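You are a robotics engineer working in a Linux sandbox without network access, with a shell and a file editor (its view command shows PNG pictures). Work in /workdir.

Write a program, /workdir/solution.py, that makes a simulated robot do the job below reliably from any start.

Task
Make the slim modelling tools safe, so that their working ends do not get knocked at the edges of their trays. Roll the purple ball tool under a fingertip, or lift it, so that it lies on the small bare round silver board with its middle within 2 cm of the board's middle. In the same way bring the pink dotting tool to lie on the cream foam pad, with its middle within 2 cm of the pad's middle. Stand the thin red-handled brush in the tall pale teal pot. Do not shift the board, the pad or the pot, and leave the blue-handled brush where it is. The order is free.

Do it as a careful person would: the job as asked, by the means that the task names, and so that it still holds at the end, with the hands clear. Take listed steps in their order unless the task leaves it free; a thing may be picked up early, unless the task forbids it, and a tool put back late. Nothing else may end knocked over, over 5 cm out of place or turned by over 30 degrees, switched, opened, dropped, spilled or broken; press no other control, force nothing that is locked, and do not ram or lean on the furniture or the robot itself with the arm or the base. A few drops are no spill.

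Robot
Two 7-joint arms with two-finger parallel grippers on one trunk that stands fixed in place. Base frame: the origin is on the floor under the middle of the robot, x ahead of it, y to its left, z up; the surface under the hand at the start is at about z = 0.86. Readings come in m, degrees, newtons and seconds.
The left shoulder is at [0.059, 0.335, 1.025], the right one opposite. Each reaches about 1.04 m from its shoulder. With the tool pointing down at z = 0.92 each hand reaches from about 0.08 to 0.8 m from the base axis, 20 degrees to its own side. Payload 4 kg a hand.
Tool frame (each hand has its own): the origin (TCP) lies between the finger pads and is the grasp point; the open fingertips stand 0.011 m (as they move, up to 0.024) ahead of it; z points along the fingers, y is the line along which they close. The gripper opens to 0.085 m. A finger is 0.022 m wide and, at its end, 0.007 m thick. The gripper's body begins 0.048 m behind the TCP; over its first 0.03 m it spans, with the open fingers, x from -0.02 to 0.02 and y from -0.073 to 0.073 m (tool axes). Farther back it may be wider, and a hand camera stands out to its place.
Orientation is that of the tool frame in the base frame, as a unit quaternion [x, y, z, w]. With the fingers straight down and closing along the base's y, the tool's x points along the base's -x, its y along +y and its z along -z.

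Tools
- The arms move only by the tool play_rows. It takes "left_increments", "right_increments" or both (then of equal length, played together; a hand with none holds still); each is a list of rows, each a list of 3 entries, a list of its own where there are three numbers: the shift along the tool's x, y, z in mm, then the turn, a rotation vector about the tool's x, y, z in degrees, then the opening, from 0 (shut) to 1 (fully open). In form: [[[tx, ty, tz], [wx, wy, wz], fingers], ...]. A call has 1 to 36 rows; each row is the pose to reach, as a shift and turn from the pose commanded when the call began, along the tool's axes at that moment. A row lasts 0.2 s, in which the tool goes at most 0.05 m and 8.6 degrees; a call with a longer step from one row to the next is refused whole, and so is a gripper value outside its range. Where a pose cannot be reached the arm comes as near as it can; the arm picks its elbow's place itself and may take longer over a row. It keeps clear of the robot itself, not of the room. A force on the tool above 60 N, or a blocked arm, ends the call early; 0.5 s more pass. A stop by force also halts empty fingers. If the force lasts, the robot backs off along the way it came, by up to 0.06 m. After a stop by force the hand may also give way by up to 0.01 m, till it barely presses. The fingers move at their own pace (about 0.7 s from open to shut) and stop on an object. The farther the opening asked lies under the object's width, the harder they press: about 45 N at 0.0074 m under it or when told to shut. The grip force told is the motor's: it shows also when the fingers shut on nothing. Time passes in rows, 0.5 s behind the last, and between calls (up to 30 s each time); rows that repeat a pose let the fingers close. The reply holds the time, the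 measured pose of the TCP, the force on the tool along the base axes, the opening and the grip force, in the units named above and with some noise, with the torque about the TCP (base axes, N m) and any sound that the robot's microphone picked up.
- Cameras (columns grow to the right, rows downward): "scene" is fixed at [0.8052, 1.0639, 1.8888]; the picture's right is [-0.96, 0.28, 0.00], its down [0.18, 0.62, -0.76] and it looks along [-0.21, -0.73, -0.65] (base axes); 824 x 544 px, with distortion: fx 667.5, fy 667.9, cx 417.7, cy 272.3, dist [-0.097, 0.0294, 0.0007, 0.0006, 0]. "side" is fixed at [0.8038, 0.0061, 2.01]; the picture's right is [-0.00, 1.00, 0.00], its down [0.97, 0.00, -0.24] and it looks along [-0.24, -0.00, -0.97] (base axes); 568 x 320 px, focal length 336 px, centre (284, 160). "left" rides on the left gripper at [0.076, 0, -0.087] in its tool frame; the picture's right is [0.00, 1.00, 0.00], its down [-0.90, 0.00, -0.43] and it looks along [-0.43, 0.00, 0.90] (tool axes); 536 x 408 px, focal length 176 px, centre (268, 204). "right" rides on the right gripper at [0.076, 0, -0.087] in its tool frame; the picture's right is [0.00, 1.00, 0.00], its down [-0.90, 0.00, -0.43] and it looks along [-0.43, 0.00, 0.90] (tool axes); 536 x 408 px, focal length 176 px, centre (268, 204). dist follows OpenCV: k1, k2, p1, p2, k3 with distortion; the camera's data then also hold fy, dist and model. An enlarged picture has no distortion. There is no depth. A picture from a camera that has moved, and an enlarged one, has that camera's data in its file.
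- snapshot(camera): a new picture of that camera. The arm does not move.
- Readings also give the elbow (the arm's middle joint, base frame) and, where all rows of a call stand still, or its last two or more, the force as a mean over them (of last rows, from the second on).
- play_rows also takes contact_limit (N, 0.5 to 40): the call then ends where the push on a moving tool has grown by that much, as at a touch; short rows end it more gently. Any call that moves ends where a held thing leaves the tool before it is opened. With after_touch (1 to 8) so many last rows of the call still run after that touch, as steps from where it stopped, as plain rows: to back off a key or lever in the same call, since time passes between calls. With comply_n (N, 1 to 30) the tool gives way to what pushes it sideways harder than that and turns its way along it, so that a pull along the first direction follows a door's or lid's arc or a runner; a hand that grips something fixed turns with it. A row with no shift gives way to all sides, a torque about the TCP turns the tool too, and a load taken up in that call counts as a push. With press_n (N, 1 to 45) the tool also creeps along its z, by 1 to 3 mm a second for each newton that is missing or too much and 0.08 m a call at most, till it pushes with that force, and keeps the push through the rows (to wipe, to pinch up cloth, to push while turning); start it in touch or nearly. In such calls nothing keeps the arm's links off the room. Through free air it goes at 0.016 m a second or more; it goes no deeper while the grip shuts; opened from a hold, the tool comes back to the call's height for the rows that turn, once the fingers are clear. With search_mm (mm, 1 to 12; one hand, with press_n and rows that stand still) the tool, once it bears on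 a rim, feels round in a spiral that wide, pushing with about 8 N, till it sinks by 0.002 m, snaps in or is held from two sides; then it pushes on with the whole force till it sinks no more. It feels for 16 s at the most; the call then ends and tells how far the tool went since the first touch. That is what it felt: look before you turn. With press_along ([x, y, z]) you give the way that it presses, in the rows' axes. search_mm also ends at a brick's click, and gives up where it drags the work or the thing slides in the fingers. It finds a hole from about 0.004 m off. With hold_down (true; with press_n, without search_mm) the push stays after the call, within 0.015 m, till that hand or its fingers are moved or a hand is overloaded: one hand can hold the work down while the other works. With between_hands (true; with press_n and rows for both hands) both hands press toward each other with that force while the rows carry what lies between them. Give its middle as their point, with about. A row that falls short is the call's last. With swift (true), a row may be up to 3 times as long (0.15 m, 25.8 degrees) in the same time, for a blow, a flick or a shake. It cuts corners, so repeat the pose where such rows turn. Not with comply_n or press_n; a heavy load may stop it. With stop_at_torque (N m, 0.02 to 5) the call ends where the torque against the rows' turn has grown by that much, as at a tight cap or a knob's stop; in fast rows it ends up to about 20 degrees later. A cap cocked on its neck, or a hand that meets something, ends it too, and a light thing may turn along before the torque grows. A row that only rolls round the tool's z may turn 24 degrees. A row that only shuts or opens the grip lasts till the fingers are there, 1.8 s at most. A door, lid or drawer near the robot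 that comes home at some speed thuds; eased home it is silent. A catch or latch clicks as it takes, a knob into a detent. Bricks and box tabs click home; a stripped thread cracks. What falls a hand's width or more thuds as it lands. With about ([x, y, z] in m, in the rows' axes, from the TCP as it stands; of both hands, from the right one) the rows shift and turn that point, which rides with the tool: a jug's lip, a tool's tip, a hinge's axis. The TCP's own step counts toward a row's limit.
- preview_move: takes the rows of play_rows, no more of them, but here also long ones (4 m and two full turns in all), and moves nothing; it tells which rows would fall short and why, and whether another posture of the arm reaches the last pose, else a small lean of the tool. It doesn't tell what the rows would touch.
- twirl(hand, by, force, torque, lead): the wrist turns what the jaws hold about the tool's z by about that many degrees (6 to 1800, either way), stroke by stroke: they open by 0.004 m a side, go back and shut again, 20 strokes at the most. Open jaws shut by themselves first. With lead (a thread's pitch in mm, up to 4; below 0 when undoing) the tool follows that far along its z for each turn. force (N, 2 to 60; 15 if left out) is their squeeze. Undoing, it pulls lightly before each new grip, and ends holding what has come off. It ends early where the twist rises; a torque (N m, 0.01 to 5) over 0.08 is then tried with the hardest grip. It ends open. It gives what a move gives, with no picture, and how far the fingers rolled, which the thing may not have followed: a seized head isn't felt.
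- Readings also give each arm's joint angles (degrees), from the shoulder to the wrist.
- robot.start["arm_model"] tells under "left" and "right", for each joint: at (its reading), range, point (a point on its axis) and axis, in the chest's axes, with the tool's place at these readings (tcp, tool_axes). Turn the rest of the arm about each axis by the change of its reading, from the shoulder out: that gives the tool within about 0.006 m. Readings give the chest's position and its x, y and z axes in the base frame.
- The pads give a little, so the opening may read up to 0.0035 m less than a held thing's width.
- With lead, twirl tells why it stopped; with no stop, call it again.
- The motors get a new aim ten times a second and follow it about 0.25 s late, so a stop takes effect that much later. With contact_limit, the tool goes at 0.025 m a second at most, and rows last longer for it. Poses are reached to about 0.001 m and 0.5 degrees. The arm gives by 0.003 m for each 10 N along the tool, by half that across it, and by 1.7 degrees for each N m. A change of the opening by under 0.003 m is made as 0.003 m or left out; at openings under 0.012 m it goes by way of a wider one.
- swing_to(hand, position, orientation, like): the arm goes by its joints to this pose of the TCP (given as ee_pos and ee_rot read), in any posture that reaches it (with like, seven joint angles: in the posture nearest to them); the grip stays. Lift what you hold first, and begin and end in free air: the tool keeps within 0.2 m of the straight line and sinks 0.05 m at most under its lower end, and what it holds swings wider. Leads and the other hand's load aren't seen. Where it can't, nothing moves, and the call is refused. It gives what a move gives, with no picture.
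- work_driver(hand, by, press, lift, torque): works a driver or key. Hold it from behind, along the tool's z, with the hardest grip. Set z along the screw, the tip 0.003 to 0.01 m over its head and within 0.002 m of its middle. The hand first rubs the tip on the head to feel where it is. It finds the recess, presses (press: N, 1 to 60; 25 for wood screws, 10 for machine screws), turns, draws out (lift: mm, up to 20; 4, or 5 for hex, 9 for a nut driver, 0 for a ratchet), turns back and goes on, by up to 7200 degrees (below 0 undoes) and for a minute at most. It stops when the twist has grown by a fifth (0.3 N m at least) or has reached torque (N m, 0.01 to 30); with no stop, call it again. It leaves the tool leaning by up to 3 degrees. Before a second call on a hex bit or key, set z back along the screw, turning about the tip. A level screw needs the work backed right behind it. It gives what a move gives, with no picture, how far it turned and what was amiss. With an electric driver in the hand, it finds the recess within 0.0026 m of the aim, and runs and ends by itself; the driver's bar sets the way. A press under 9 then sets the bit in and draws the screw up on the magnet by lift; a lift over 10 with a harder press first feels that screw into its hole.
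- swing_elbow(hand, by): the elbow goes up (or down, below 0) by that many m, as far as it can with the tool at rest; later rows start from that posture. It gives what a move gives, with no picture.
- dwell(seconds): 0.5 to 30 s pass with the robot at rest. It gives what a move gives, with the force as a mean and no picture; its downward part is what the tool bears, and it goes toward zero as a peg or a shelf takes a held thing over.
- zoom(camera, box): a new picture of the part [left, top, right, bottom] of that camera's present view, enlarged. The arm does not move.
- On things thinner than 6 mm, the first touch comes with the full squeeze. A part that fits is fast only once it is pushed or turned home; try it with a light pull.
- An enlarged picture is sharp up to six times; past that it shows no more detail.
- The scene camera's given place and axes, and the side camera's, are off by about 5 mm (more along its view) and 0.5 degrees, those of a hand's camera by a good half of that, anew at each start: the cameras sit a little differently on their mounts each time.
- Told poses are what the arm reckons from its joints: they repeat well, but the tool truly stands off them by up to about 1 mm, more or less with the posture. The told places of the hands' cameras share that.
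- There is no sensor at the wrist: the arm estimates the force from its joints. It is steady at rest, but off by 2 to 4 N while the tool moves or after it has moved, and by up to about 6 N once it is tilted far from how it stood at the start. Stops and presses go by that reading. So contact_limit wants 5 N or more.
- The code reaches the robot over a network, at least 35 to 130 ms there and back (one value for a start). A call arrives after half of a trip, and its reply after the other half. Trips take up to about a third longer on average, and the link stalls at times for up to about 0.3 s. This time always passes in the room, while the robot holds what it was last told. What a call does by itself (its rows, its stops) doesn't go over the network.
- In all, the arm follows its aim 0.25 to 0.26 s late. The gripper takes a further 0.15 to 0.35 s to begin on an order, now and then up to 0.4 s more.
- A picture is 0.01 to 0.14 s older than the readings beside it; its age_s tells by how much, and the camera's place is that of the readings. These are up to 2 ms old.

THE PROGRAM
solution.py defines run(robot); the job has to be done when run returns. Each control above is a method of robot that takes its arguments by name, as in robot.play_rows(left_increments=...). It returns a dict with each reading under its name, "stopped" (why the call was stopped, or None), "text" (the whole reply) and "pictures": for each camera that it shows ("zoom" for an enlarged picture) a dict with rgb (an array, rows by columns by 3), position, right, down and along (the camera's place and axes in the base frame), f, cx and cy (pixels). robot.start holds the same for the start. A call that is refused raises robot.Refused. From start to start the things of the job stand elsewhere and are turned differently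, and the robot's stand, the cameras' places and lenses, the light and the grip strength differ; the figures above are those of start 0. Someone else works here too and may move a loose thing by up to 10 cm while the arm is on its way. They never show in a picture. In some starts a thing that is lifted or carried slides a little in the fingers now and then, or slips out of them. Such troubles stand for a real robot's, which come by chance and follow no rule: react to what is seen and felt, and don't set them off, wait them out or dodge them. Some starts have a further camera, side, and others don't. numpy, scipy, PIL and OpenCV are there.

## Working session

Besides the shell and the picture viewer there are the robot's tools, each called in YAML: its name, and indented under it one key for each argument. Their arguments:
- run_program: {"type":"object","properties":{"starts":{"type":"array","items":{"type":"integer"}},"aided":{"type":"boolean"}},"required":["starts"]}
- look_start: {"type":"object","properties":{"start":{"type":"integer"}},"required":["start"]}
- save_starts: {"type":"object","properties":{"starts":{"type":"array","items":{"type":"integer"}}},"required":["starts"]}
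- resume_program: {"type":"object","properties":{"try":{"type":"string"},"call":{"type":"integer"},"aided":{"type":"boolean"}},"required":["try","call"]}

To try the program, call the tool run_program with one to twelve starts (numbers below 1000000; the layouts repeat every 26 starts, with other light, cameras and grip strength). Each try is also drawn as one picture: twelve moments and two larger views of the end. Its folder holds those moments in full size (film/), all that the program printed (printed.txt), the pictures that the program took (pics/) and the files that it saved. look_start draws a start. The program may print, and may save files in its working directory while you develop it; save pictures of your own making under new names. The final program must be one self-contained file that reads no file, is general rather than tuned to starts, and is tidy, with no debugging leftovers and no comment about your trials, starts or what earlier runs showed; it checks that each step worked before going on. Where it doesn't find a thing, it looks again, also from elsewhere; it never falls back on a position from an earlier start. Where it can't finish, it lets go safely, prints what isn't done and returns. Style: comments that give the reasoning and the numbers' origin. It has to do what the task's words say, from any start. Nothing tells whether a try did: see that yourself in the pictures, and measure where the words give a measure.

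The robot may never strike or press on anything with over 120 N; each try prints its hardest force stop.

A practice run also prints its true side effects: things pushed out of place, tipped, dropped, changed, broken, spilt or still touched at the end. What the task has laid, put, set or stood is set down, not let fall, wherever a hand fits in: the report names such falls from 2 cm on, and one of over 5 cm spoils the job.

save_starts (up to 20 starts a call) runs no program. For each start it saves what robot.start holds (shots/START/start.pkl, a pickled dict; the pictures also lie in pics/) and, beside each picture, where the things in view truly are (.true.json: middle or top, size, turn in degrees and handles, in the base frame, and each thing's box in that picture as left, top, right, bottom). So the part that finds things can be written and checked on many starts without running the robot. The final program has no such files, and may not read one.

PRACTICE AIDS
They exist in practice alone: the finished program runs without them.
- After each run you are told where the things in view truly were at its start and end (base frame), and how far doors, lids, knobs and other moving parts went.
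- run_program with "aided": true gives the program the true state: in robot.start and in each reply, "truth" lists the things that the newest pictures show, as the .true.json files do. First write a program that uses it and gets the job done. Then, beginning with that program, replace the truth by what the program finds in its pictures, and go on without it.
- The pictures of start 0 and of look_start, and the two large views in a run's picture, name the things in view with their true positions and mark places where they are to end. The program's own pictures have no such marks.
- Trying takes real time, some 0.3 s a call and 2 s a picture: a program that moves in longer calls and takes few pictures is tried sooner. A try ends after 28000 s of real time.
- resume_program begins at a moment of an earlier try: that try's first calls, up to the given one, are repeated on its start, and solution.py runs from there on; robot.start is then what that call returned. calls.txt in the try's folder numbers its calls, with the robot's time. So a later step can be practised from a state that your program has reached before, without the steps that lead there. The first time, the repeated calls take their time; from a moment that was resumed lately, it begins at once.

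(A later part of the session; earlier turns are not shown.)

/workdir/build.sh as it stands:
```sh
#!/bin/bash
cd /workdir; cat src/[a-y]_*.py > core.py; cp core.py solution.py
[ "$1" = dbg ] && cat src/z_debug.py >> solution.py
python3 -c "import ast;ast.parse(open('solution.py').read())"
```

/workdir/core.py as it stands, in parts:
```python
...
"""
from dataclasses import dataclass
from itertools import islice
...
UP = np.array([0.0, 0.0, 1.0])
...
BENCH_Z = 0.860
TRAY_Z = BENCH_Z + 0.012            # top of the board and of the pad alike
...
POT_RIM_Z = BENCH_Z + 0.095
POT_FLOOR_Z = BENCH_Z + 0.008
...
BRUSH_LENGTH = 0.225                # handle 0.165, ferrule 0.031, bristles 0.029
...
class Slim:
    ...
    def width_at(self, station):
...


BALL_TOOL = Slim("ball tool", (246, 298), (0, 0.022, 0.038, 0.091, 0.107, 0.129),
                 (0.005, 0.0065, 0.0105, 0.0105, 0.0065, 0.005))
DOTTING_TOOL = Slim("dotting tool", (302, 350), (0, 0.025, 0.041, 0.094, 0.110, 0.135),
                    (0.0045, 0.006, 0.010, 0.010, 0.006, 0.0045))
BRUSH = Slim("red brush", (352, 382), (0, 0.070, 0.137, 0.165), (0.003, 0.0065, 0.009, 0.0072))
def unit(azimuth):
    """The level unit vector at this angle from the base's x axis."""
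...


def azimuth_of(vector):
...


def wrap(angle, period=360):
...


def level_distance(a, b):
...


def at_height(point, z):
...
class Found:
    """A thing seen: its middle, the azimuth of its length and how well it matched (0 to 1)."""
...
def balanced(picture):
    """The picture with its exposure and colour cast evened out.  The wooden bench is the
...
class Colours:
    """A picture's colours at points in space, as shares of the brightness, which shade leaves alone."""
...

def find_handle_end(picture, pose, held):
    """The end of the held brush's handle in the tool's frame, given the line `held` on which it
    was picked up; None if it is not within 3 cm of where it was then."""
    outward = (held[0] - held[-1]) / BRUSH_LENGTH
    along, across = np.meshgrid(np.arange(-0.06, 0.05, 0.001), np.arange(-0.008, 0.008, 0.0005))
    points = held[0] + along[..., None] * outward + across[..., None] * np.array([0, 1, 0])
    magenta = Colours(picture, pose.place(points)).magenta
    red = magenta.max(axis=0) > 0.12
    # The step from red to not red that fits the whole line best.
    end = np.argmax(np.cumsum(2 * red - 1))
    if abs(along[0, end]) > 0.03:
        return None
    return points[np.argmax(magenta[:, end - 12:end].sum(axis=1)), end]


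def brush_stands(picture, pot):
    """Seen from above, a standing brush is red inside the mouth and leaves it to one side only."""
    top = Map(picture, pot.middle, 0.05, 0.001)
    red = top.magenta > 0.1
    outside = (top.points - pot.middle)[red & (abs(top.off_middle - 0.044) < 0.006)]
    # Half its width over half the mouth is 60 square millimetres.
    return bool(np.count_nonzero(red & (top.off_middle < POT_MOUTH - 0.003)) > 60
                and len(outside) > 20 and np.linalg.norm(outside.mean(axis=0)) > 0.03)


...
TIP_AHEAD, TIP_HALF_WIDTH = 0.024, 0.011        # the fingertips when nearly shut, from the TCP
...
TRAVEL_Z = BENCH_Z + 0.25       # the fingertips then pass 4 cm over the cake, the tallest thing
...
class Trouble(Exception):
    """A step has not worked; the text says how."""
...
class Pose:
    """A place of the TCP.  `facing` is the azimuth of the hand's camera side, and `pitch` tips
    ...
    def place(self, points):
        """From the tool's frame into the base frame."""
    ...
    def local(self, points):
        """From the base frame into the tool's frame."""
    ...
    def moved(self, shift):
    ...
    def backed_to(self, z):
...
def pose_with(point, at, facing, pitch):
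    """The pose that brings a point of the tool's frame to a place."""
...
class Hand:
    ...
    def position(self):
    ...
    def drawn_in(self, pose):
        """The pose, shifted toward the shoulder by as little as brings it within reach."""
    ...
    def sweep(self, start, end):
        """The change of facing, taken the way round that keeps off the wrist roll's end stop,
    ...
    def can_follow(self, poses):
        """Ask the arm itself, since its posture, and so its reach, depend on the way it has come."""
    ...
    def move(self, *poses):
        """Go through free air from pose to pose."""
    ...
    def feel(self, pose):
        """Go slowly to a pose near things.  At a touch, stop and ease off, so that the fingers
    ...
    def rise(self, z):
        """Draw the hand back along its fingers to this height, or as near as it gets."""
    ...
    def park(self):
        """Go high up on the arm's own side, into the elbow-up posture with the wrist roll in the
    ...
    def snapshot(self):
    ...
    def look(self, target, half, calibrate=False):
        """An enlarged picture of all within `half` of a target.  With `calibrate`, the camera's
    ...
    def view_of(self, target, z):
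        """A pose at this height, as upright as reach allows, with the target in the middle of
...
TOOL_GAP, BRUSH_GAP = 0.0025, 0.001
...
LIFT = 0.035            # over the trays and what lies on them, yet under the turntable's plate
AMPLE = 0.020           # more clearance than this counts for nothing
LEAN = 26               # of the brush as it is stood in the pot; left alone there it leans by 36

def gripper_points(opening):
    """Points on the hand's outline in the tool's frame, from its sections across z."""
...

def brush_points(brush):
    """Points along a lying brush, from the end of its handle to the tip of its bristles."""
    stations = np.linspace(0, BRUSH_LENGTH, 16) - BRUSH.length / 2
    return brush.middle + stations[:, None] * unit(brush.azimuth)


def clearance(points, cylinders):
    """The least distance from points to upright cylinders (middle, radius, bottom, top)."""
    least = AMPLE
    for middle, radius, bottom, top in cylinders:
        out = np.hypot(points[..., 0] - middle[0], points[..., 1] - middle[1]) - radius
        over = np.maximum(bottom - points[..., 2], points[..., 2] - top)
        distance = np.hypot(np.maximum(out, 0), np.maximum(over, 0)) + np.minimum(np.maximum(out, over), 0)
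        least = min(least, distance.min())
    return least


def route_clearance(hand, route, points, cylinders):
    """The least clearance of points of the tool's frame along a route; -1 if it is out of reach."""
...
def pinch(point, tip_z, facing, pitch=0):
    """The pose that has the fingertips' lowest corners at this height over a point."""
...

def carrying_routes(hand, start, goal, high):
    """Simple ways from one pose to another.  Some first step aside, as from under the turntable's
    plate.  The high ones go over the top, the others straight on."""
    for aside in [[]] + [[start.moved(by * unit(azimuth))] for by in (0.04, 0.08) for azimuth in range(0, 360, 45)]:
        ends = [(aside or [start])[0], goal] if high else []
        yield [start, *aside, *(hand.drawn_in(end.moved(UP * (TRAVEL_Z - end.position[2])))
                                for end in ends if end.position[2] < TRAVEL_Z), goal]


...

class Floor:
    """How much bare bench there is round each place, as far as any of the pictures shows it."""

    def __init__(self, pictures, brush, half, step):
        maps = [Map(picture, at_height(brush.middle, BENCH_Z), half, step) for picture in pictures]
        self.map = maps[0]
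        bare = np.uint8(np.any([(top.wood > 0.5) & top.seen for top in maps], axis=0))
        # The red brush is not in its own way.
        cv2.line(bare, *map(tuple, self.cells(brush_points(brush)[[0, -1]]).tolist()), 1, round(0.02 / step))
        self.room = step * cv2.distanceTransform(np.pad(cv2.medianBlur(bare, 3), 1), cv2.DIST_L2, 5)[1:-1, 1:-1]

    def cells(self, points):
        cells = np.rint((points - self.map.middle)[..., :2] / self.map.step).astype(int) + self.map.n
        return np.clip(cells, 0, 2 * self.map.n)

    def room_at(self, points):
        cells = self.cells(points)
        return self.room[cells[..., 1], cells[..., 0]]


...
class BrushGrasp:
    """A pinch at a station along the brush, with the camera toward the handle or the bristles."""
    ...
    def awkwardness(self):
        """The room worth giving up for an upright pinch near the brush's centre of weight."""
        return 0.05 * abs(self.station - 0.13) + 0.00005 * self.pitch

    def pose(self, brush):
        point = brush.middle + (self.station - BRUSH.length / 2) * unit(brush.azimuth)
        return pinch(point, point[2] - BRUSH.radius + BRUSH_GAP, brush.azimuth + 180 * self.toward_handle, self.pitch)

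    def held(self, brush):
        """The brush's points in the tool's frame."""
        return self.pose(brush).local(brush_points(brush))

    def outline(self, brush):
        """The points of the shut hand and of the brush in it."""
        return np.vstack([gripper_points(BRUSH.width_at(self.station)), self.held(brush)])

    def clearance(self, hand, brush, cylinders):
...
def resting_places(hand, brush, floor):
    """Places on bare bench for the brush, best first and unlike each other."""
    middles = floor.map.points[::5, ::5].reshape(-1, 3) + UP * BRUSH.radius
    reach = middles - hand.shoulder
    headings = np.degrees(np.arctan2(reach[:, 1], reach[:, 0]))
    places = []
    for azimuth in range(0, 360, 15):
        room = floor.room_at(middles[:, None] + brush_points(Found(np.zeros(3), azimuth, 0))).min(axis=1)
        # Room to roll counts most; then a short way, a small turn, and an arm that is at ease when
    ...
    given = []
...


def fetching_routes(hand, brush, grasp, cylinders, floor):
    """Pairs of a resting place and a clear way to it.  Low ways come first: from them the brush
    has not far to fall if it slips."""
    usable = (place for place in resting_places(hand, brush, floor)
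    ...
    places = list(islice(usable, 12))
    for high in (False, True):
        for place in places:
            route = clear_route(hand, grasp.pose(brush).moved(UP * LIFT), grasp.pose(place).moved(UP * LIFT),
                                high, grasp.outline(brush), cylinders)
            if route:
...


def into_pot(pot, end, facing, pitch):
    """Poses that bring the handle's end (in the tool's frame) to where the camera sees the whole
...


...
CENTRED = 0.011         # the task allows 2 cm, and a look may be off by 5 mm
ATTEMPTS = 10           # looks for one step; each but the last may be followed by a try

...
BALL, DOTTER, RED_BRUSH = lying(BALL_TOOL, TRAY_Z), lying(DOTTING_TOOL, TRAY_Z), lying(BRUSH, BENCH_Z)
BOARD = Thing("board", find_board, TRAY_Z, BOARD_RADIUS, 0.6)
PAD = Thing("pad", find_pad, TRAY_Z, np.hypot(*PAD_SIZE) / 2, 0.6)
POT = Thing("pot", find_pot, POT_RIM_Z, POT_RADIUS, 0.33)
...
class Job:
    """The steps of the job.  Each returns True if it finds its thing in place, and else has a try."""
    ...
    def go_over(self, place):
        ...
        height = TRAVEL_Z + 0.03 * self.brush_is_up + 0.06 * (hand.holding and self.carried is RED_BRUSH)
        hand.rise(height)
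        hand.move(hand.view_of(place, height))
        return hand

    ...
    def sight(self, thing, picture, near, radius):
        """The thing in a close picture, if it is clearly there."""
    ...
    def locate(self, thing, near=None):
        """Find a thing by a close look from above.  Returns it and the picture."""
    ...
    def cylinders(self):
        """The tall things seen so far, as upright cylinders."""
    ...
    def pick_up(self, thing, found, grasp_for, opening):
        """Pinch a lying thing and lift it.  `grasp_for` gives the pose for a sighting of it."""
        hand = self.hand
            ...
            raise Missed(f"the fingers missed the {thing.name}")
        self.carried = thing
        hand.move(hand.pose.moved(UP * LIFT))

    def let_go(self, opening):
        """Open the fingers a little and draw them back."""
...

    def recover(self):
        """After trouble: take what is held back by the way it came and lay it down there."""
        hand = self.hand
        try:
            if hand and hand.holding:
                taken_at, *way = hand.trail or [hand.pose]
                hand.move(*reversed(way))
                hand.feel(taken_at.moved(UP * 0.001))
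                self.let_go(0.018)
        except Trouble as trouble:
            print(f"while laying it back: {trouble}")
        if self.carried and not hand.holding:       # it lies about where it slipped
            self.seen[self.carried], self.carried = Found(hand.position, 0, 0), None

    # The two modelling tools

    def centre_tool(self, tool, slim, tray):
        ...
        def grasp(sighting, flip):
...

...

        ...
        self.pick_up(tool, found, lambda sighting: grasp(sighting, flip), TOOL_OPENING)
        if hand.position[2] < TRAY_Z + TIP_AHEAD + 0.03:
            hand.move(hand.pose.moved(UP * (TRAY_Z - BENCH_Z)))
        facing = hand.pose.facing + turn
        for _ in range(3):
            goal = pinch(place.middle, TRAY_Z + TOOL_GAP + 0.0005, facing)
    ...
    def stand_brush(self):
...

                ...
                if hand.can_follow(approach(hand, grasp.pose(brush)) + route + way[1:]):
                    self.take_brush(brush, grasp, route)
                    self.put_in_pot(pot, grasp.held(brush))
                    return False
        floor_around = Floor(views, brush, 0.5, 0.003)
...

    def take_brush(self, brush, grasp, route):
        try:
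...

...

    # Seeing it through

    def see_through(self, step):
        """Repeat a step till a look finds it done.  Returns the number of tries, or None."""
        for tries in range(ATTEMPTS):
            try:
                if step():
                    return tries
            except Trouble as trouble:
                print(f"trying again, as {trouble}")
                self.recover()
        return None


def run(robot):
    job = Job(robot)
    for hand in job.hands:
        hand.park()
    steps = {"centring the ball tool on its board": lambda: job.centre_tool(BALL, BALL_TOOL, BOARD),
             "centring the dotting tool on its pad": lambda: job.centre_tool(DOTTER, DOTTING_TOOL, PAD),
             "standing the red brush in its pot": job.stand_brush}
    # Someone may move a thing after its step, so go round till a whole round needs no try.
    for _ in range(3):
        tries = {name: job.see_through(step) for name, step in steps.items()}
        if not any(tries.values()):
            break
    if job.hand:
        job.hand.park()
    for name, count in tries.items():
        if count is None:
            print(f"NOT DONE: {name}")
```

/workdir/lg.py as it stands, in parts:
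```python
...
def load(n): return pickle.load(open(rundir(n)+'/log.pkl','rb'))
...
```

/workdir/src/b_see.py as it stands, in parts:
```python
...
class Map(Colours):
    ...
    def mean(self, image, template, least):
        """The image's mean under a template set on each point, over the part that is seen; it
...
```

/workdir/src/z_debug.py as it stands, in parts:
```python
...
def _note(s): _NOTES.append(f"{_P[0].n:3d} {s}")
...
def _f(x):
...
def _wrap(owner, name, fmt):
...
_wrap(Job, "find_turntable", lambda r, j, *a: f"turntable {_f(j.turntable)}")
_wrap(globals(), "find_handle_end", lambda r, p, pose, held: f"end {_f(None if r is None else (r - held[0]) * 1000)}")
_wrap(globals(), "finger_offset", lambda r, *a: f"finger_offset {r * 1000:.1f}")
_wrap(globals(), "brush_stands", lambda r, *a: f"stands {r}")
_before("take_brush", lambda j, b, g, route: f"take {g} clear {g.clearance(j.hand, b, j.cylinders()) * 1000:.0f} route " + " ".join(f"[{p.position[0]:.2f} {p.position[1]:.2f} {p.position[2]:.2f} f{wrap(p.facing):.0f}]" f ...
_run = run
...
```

View /tmp/z.png

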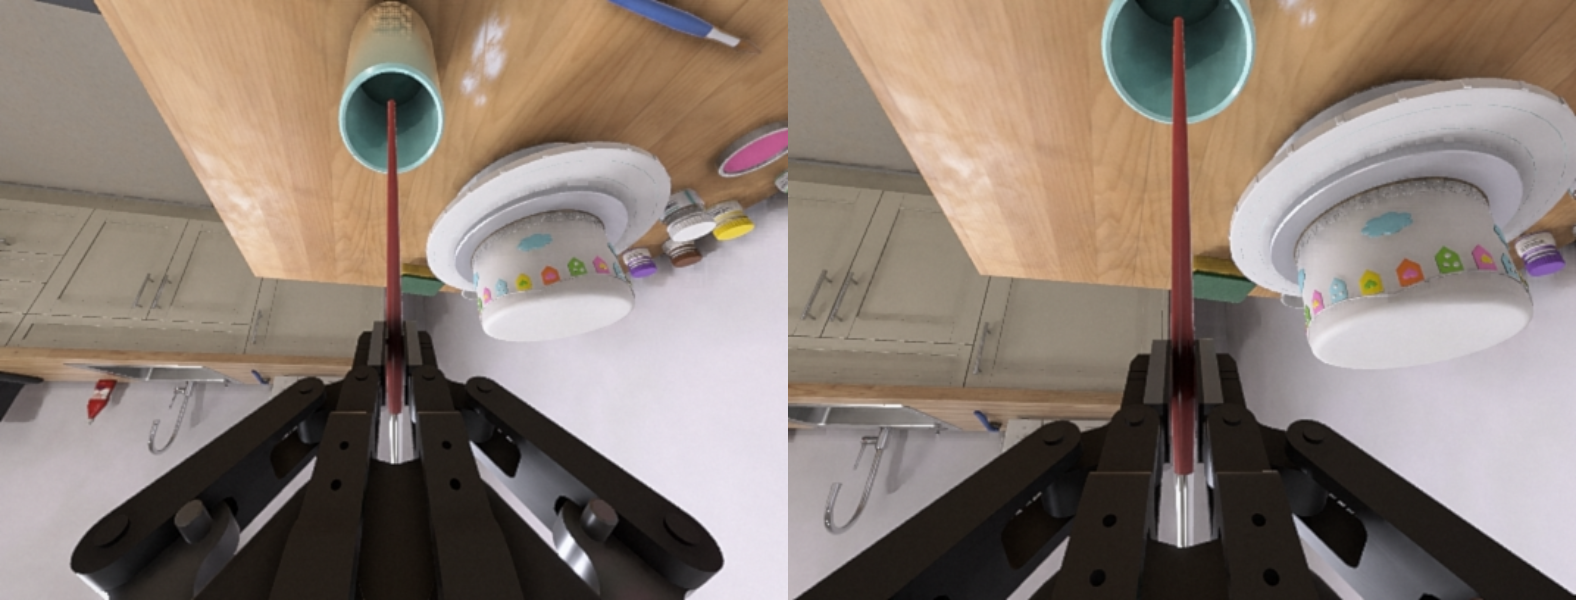

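```bash
cd /workdir && python3 - <<'E'
def sub(f,a,b):
    s=open(f).read(); assert s.count(a)==1,(f,a,s.count(a)); open(f,'w').write(s.replace(a,b))
def between(f,a,b,new):
    s=open(f).read(); i=s.index(a); j=s.index(b,i) if b else len(s); open(f,'w').write(s[:i]+new+s[j:])
between('src/b_see.py','\ndef find_handle_end','def brush_stands','''def find_handle(picture, pose, pinched, angle):
    """The held brush's handle, supposing that it runs through the point `pinched` at this angle
    from the tool's x toward its z.  Returns its end, in the tool's frame, and its length."""
    c, s, _ = unit(angle)
    along, across = np.meshgrid(np.arange(-0.07, 0.19, 0.0005), np.arange(-0.008, 0.008, 0.0005))
    points = pinched + along[..., None] * [c, 0, s] + across[..., None] * [0, 1, 0]
    magenta = Colours(picture, pose.place(points)).magenta
    # The stretch of the line in which red most outweighs all else.
    surplus = np.cumsum(2 * (magenta.max(axis=0) > 0.12) - 1)
    end = np.argmax(surplus - np.minimum.accumulate(surplus))
    ferrule = np.argmin(surplus[:end + 1])
    return (points[np.argmax(magenta[:, max(end - 24, 0):end + 1].sum(axis=1)), end],
            along[0, end] - along[0, ferrule])


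''')
# planning
sub('src/d_plan.py','''        return 0.05 * abs(self.station - 0.13) + 0.00005 * self.pitch

    def pose(self, brush):
        point = brush.middle + (self.station - BRUSH.length / 2) * unit(brush.azimuth)
        return pinch(point, point[2] - BRUSH.radius + BRUSH_GAP, brush.azimuth + 180 * self.toward_handle, self.pitch)

    def held(self, brush):
        """The brush's points in the tool's frame."""
        return self.pose(brush).local(brush_points(brush))

    def outline(self, brush):
        """The points of the shut hand and of the brush in it."""
        return np.vstack([gripper_points(BRUSH.width_at(self.station)), self.held(brush)])
''','''        return 0.05 * abs(self.station - 0.13) + 0.00005 * self.pitch + 4 * self.thinness

    @property
    def thinness(self):
        """Under 6 mm the fingertips easily ride over the handle, and must go down to the bench."""
        return max(0.006 - BRUSH.width_at(self.station), 0)

    def pose(self, brush):
        point = brush_point(brush, self.station)
        return pinch(point, point[2] - BRUSH.radius + BRUSH_GAP - self.thinness,
                     brush.azimuth + 180 * self.toward_handle, self.pitch)

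    def held(self, brush, station):
        """Where a station of the brush is in the tool's frame."""
        return self.pose(brush).local(brush_point(brush, station))

    def outline(self, brush):
        """The points of the shut hand and of the brush in it."""
        return np.vstack([gripper_points(BRUSH.width_at(self.station)), self.held(brush, WHOLE_BRUSH)])
''')
between('src/d_plan.py','def brush_points','def clearance','''def brush_point(brush, station):
    """The point or points of a lying brush that far from the end of its handle."""
    return brush.middle + np.multiply.outer(station - BRUSH.length / 2, unit(brush.azimuth))


''')
sub('src/d_plan.py','''LEAN = 26 ''','''WHOLE_BRUSH = np.linspace(0, BRUSH_LENGTH, 16)
LEAN = 26 ''')
sub('src/d_plan.py','self.cells(brush_points(brush)[[0, -1]])','self.cells(brush_point(brush, WHOLE_BRUSH[[0, -1]]))')
sub('src/d_plan.py','''        room = floor.room_at(middles[:, None] + brush_points(Found(np.zeros(3), azimuth, 0))).min(axis=1)''',
'''        line = brush_point(Found(np.zeros(3), azimuth, 0), WHOLE_BRUSH)
        room = floor.room_at(middles[:, None] + line).min(axis=1)''')
between('src/d_plan.py','def carrying_routes','class Floor','''def carrying_routes(hand, start, goal, z):
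    """Ways from one pose to another at height z; some first step aside, as from under the plate."""
    for aside in [[]] + [[start.moved(by * unit(azimuth))] for by in (0.04, 0.08) for azimuth in range(0, 360, 45)]:
        raised = [hand.drawn_in(end.moved(UP * (z - end.position[2])))
                  for end in (*(aside or [start]), goal) if end.position[2] < z]
        yield [start, *aside, *raised, goal]


def clear_route(hand, start, goal, z, points, cylinders):
    """The first of those ways that is nearly as clear as its own beginning, or None."""
    enough = clearance(start.place(points), cylinders) - 0.003
    return next((route for route in carrying_routes(hand, start, goal, z)
                 if route_clearance(hand, route, points, cylinders) >= enough), None)


''')
sub('src/d_plan.py','''    """Pairs of a resting place and a clear way to it.  Low ways come first: from them the brush
    has not far to fall if it slips."""''','''    """Pairs of a resting place and a clear way to it.  Ways 6 cm over the bench come first: they
    clear the flat things even if the brush droops, and it has not far to fall if it slips."""''')
sub('src/d_plan.py','''    for high in (False, True):''','''    for z in (BENCH_Z + TIP_AHEAD + 0.06, TRAVEL_Z):''')
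sub('src/d_plan.py','''                                high, grasp.outline(brush), cylinders)''','''                                z, grasp.outline(brush), cylinders)''')
between('src/d_plan.py','def into_pot',None,'''def into_pot(pot, end, angle, facing):
    """Poses that bring the handle's end to where the camera sees the whole mouth behind it (high
    enough for a brush that has drooped), over the mouth, into it, and down beside the wall, so
    that the brush, once let go, has only a little way to tip before it rests on the opposite
    rim.  `end` and `angle` tell how the brush sits in the hand, as in find_handle."""
    return [pose_with(end, at_height(pot.middle + aside * unit(facing), z), facing, LEAN + angle - 90)
            for aside, z in ((0.040, POT_RIM_Z + 0.055), (-0.008, POT_RIM_Z + 0.020),
                             (-0.008, POT_RIM_Z - 0.012), (0.020, POT_FLOOR_Z + 0.004))]


def standing_routes(hand, brush, grasp, pot, cylinders):
    """Clear ways from the lifted brush to the pot, each with the poses into it; least turn first.
    The hand stands sideways to its arm there, as its wrist cannot bend far enough otherwise."""
    start, heading = grasp.pose(brush).moved(UP * LIFT), azimuth_of(pot.middle - hand.shoulder)
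    ways = [into_pot(pot, grasp.held(brush, 0), grasp.pitch, heading + roll)
            for roll in (110, -110, 90, -90, 130, -130, 70, -70)]
    for way in sorted(ways, key=lambda way: abs(hand.sweep(start, way[0])) // 90):
        way = [hand.drawn_in(way[0]), *way[1:], way[-1].backed_to(TRAVEL_Z)]
        if route_clearance(hand, way, gripper_points(0.03), cylinders) > 0.012:
            route = clear_route(hand, start, way[0], TRAVEL_Z, grasp.outline(brush), cylinders)
            if route:
                yield route, way
''')
# job
sub('src/e_job.py','''        hand.rise(height)
        hand.move(hand.view_of(place, height))
''','''        view = hand.view_of(place, height)
        hand.rise(height)
        if hand.pose.pitch < -5:        # turning while tipped back would overbend the wrist
            hand.move(hand.drawn_in(Pose(hand.position, hand.pose.facing)))
        if not hand.holding and not hand.can_follow([view]):
            hand.park()
        hand.move(view)
''')
sub('src/e_job.py','''        """Pinch a lying thing and lift it.''','''        """Pinch a lying thing.''')
sub('src/e_job.py','''        self.carried = thing
        hand.move(hand.pose.moved(UP * LIFT))
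''','''        self.carried = thing
''')
sub('src/e_job.py','''        if hand.position[2] < TRAY_Z + TIP_AHEAD + 0.03:
            hand.move(hand.pose.moved(UP * (TRAY_Z - BENCH_Z)))
        facing = hand.pose.facing + turn
''','''        hand.move(pinch(hand.position, TRAY_Z + TOOL_GAP + LIFT, hand.pose.facing))
        facing = hand.pose.facing + turn
''')
between('src/e_job.py','    def recover(self):','    # The two modelling tools','''    def recover(self):
        """After trouble: take what is held back by the way it came and lay it down there, or,
        if that way is barred, lower it where it is."""
        hand = self.hand
        if hand and hand.holding:
            taken_at, *way = hand.trail or [hand.pose]
            with suppress(Trouble):
                hand.move(*reversed(way))
            with suppress(Trouble):
                if hand.holding:
                    hand.feel(hand.pose.moved(UP * (taken_at.position[2] - hand.position[2])))
                    self.let_go(0.018)
        if self.carried:        # it lies about where it slipped
            self.seen[self.carried], self.carried = Found(hand.position, 0, 0), None

''')
sub('src/a_head.py','from dataclasses','from contextlib import suppress\nfrom dataclasses')
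sub('src/e_job.py','''                    self.take_brush(brush, grasp, route)
                    self.put_in_pot(pot, grasp.held(brush))
''','''                    self.take_brush(brush, grasp)
                    self.put_in_pot(pot, route, grasp.held(brush, grasp.station), grasp.pitch)
''')
sub('src/e_job.py','''                    self.take_brush(brush, grasp, route)
                    hand.feel(grasp.pose(place))
''','''                    self.take_brush(brush, grasp)
                    hand.move(hand.pose.moved(UP * LIFT), *route[1:])
                    hand.feel(grasp.pose(place))
''')
between('src/e_job.py','    def take_brush','    # Seeing it through','''    def take_brush(self, brush, grasp):
        try:
            self.pick_up(RED_BRUSH, brush, grasp.pose, grasp.opening)
        except Missed:
            self.balked.append(grasp.station)
            raise

    def put_in_pot(self, pot, route, pinched, taken_angle):
        """Carry the pinched brush along a route to the pot and stand it in there.

        The brush may slide or pivot in the fingers on the way.  So its handle's length is measured
        while it still lies level; later, only its true angle makes it seem that long again."""
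        hand, facing = self.hand, route[-1].facing
        _, length = find_handle(hand.snapshot(), hand.pose, pinched, taken_angle)
        if abs(length - BRUSH.length) > 0.02:
            raise Trouble("the brush is not in the fingers as it was meant to be")
        hand.move(hand.pose.moved(UP * LIFT), *route[1:])
        for _ in range(4):
            picture = hand.snapshot()
            handles = {a: find_handle(picture, hand.pose, pinched, a) for a in taken_angle + np.arange(-15, 26)}
            angle = min(handles, key=lambda a: abs(handles[a][1] - length))
            end, seeming_length = handles[angle]
            # Held nearer than 11 cm to its end, it would take the fingers into the pot.
            if abs(seeming_length - length) > 0.003 or np.linalg.norm(end - pinched) < 0.11:
                raise Trouble("the brush has shifted too far in the fingers")
            again = self.sight(POT, hand.look(pot.middle, 0.10), pot.middle, 0.06)
            steady = again and level_distance(again.middle, pot.middle) < 0.02
            pot = again or self.locate(POT)[0]
            before, over, inside, down = into_pot(pot, end, angle, facing)
            if steady and abs(before.pitch - hand.pose.pitch) < 5:
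                break
            hand.move(hand.drawn_in(before))
        else:
            raise Trouble("the pot cannot be made out under the hand")
        hand.move(over)
        # Near the end of the way down, a touch is the pot's floor.
        if hand.feel(inside) > 0 or hand.feel(down) > 0.03:
            raise Trouble("the brush met something on its way into the pot")
        if not self.sight(POT, hand.look(pot.middle, 0.07), pot.middle, 0.015):
            print("DBG pot not seen round the brush")
        self.brush_is_up = True
        self.let_go(0.030)

''')
between('src/e_job.py','    def see_through',None,'''    def see_through(self, step):
        """Repeat a step till a look finds it done.  Returns the number of tries, or None."""
        for tries in range(ATTEMPTS):
            try:
                if step():
                    return tries
            except (Trouble, self.robot.Refused) as trouble:
                print(f"trying again, as {trouble}")
                self.recover()
        return None


def run(robot):
    job = Job(robot)
    for hand in job.hands:
        hand.park()
    steps = {"centring the ball tool on its board": lambda: job.centre_tool(BALL, BALL_TOOL, BOARD),
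             "centring the dotting tool on its pad": lambda: job.centre_tool(DOTTER, DOTTING_TOOL, PAD),
             "standing the red brush in its pot": job.stand_brush}
    # Someone may move a thing after its step, so go round till a whole round needs no try.
    for _ in range(3):
        tries = {name: job.see_through(step) for name, step in steps.items()}
        if not any(tries.values()):
            break
    if job.hand:
        job.hand.park()
    for name, count in tries.items():
        if count is None:
            print(f"NOT DONE: {name}")
''')
sub('src/e_job.py','ATTEMPTS = 10 ','ATTEMPTS = 12 ')
# debug
sub('src/z_debug.py','''_wrap(globals(), "find_handle_end", lambda r, p, pose, held: f"end {_f(None if r is None else (r - held[0]) * 1000)}")
''','''_ip = into_pot
def into_pot(pot, end, angle, facing):
    import sys
    f = sys._getframe(1)
    if f.f_code.co_name == "put_in_pot": _note(f"held end {_f(end)} angle {angle} len {f.f_locals['length']:.4f} {f.f_locals['seeming_length']:.4f}")
    return _ip(pot, end, angle, facing)
_fp = find_pot
''')
sub('src/z_debug.py','''lambda j, b, g, route: f"take {g} clear {g.clearance(j.hand, b, j.cylinders()) * 1000:.0f} route " + " ".join(f"[{p.position[0]:.2f} {p.position[1]:.2f} {p.position[2]:.2f} f{wrap(p.facing):.0f}]" for p in route))''',
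'''lambda j, b, g: f"take {g} clear {g.clearance(j.hand, b, j.cylinders()) * 1000:.0f} route " + " ".join(f"[{p.position[0]:.2f} {p.position[1]:.2f} {p.position[2]:.2f} f{wrap(p.facing):.0f}]" for p in _route()))
def _route():
    import sys
    f = sys._getframe(1)
    while "route" not in f.f_locals: f = f.f_back
    return f.f_locals["route"]''')
E
./build.sh dbg; python3 -m pyflakes core.py 2>/dev/null; python3 - <<'E'
import sys; sys.path.insert(0,'/workdir')
import core as c, numpy as np, json, cv2
from lg import load
from scipy.spatial.transform import Rotation as R
p=json.load(open('runs/011_start20/pics/123_right.json')); p={k:np.array(v) if isinstance(v,list) else v for k,v in p.items()}; p['rgb']=cv2.imread('runs/011_start20/pics/123_right.png')[:,:,::-1]
print(p.keys())
r=[r for n,name,kw,r in load('010_start20') if n==96][0]
x,y,z=R.from_quat(r['right_ee_rot']).as_matrix().T
pose=c.Pose(np.array(r['right_ee_pos']),c.azimuth_of(y)+90,np.degrees(np.arctan2(x[2],-z[2])))
g=c.BrushGrasp(.135,True,25); b=c.Found(np.array([.5,0,.8645]),0,0)
for a in (10,20,25,30,40): print(a,c.find_handle(c.balanced(p),pose,g.held(b,.135),a), g.held(b,0))
E
```

```text
dict_keys(['position', 'right', 'down', 'along', 'f', 'cx', 'cy', 'age_s', 'rgb'])
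10 (array([0.10373206, 0.0005    , 0.04079746]), np.float64(0.14700000000000013)) [ 1.12830715e-01 -8.25574498e-18  7.78813881e-02]
20 (array([1.08880434e-01, 6.94951481e-18, 6.39224608e-02]), np.float64(0.15450000000000014)) [ 1.12830715e-01 -8.25574498e-18  7.78813881e-02]
25 (array([1.11471253e-01, 6.94951481e-18, 7.72474607e-02]), np.float64(0.16050000000000014)) [ 1.12830715e-01 -8.25574498e-18  7.78813881e-02]
30 (array([1.15186822e-01, 6.94951481e-18, 9.28279227e-02]), np.float64(0.17000000000000015)) [ 1.12830715e-01 -8.25574498e-18  7.78813881e-02]
40 (array([1.23387875e-01, 6.94951481e-18, 1.32351573e-01]), np.float64(0.19850000000000018)) [ 1.12830715e-01 -8.25574498e-18  7.78813881e-02]
```

```bash
cd /workdir && python3 - <<'E'
def sub(f,a,b):
    s=open(f).read(); assert s.count(a)==1,(f,a,s.count(a)); open(f,'w').write(s.replace(a,b))
sub('src/b_see.py','''    magenta = Colours(picture, pose.place(points)).magenta
    # The stretch of the line in which red most outweighs all else.
    surplus = np.cumsum(2 * (magenta.max(axis=0) > 0.12) - 1)
''','''    strip = Colours(picture, pose.place(points))
    # The stretch in which red most outweighs all else; the shade between the fingers counts little.
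    surplus = np.cumsum(np.where(strip.magenta.max(axis=0) > 0.12, 1, -0.2 - 0.8 * strip.seen.mean(axis=0)))
''')
sub('src/b_see.py','np.argmax(magenta[:, max(end','np.argmax(strip.magenta[:, max(end')
E
./build.sh dbg
```

```text
(no output)
```

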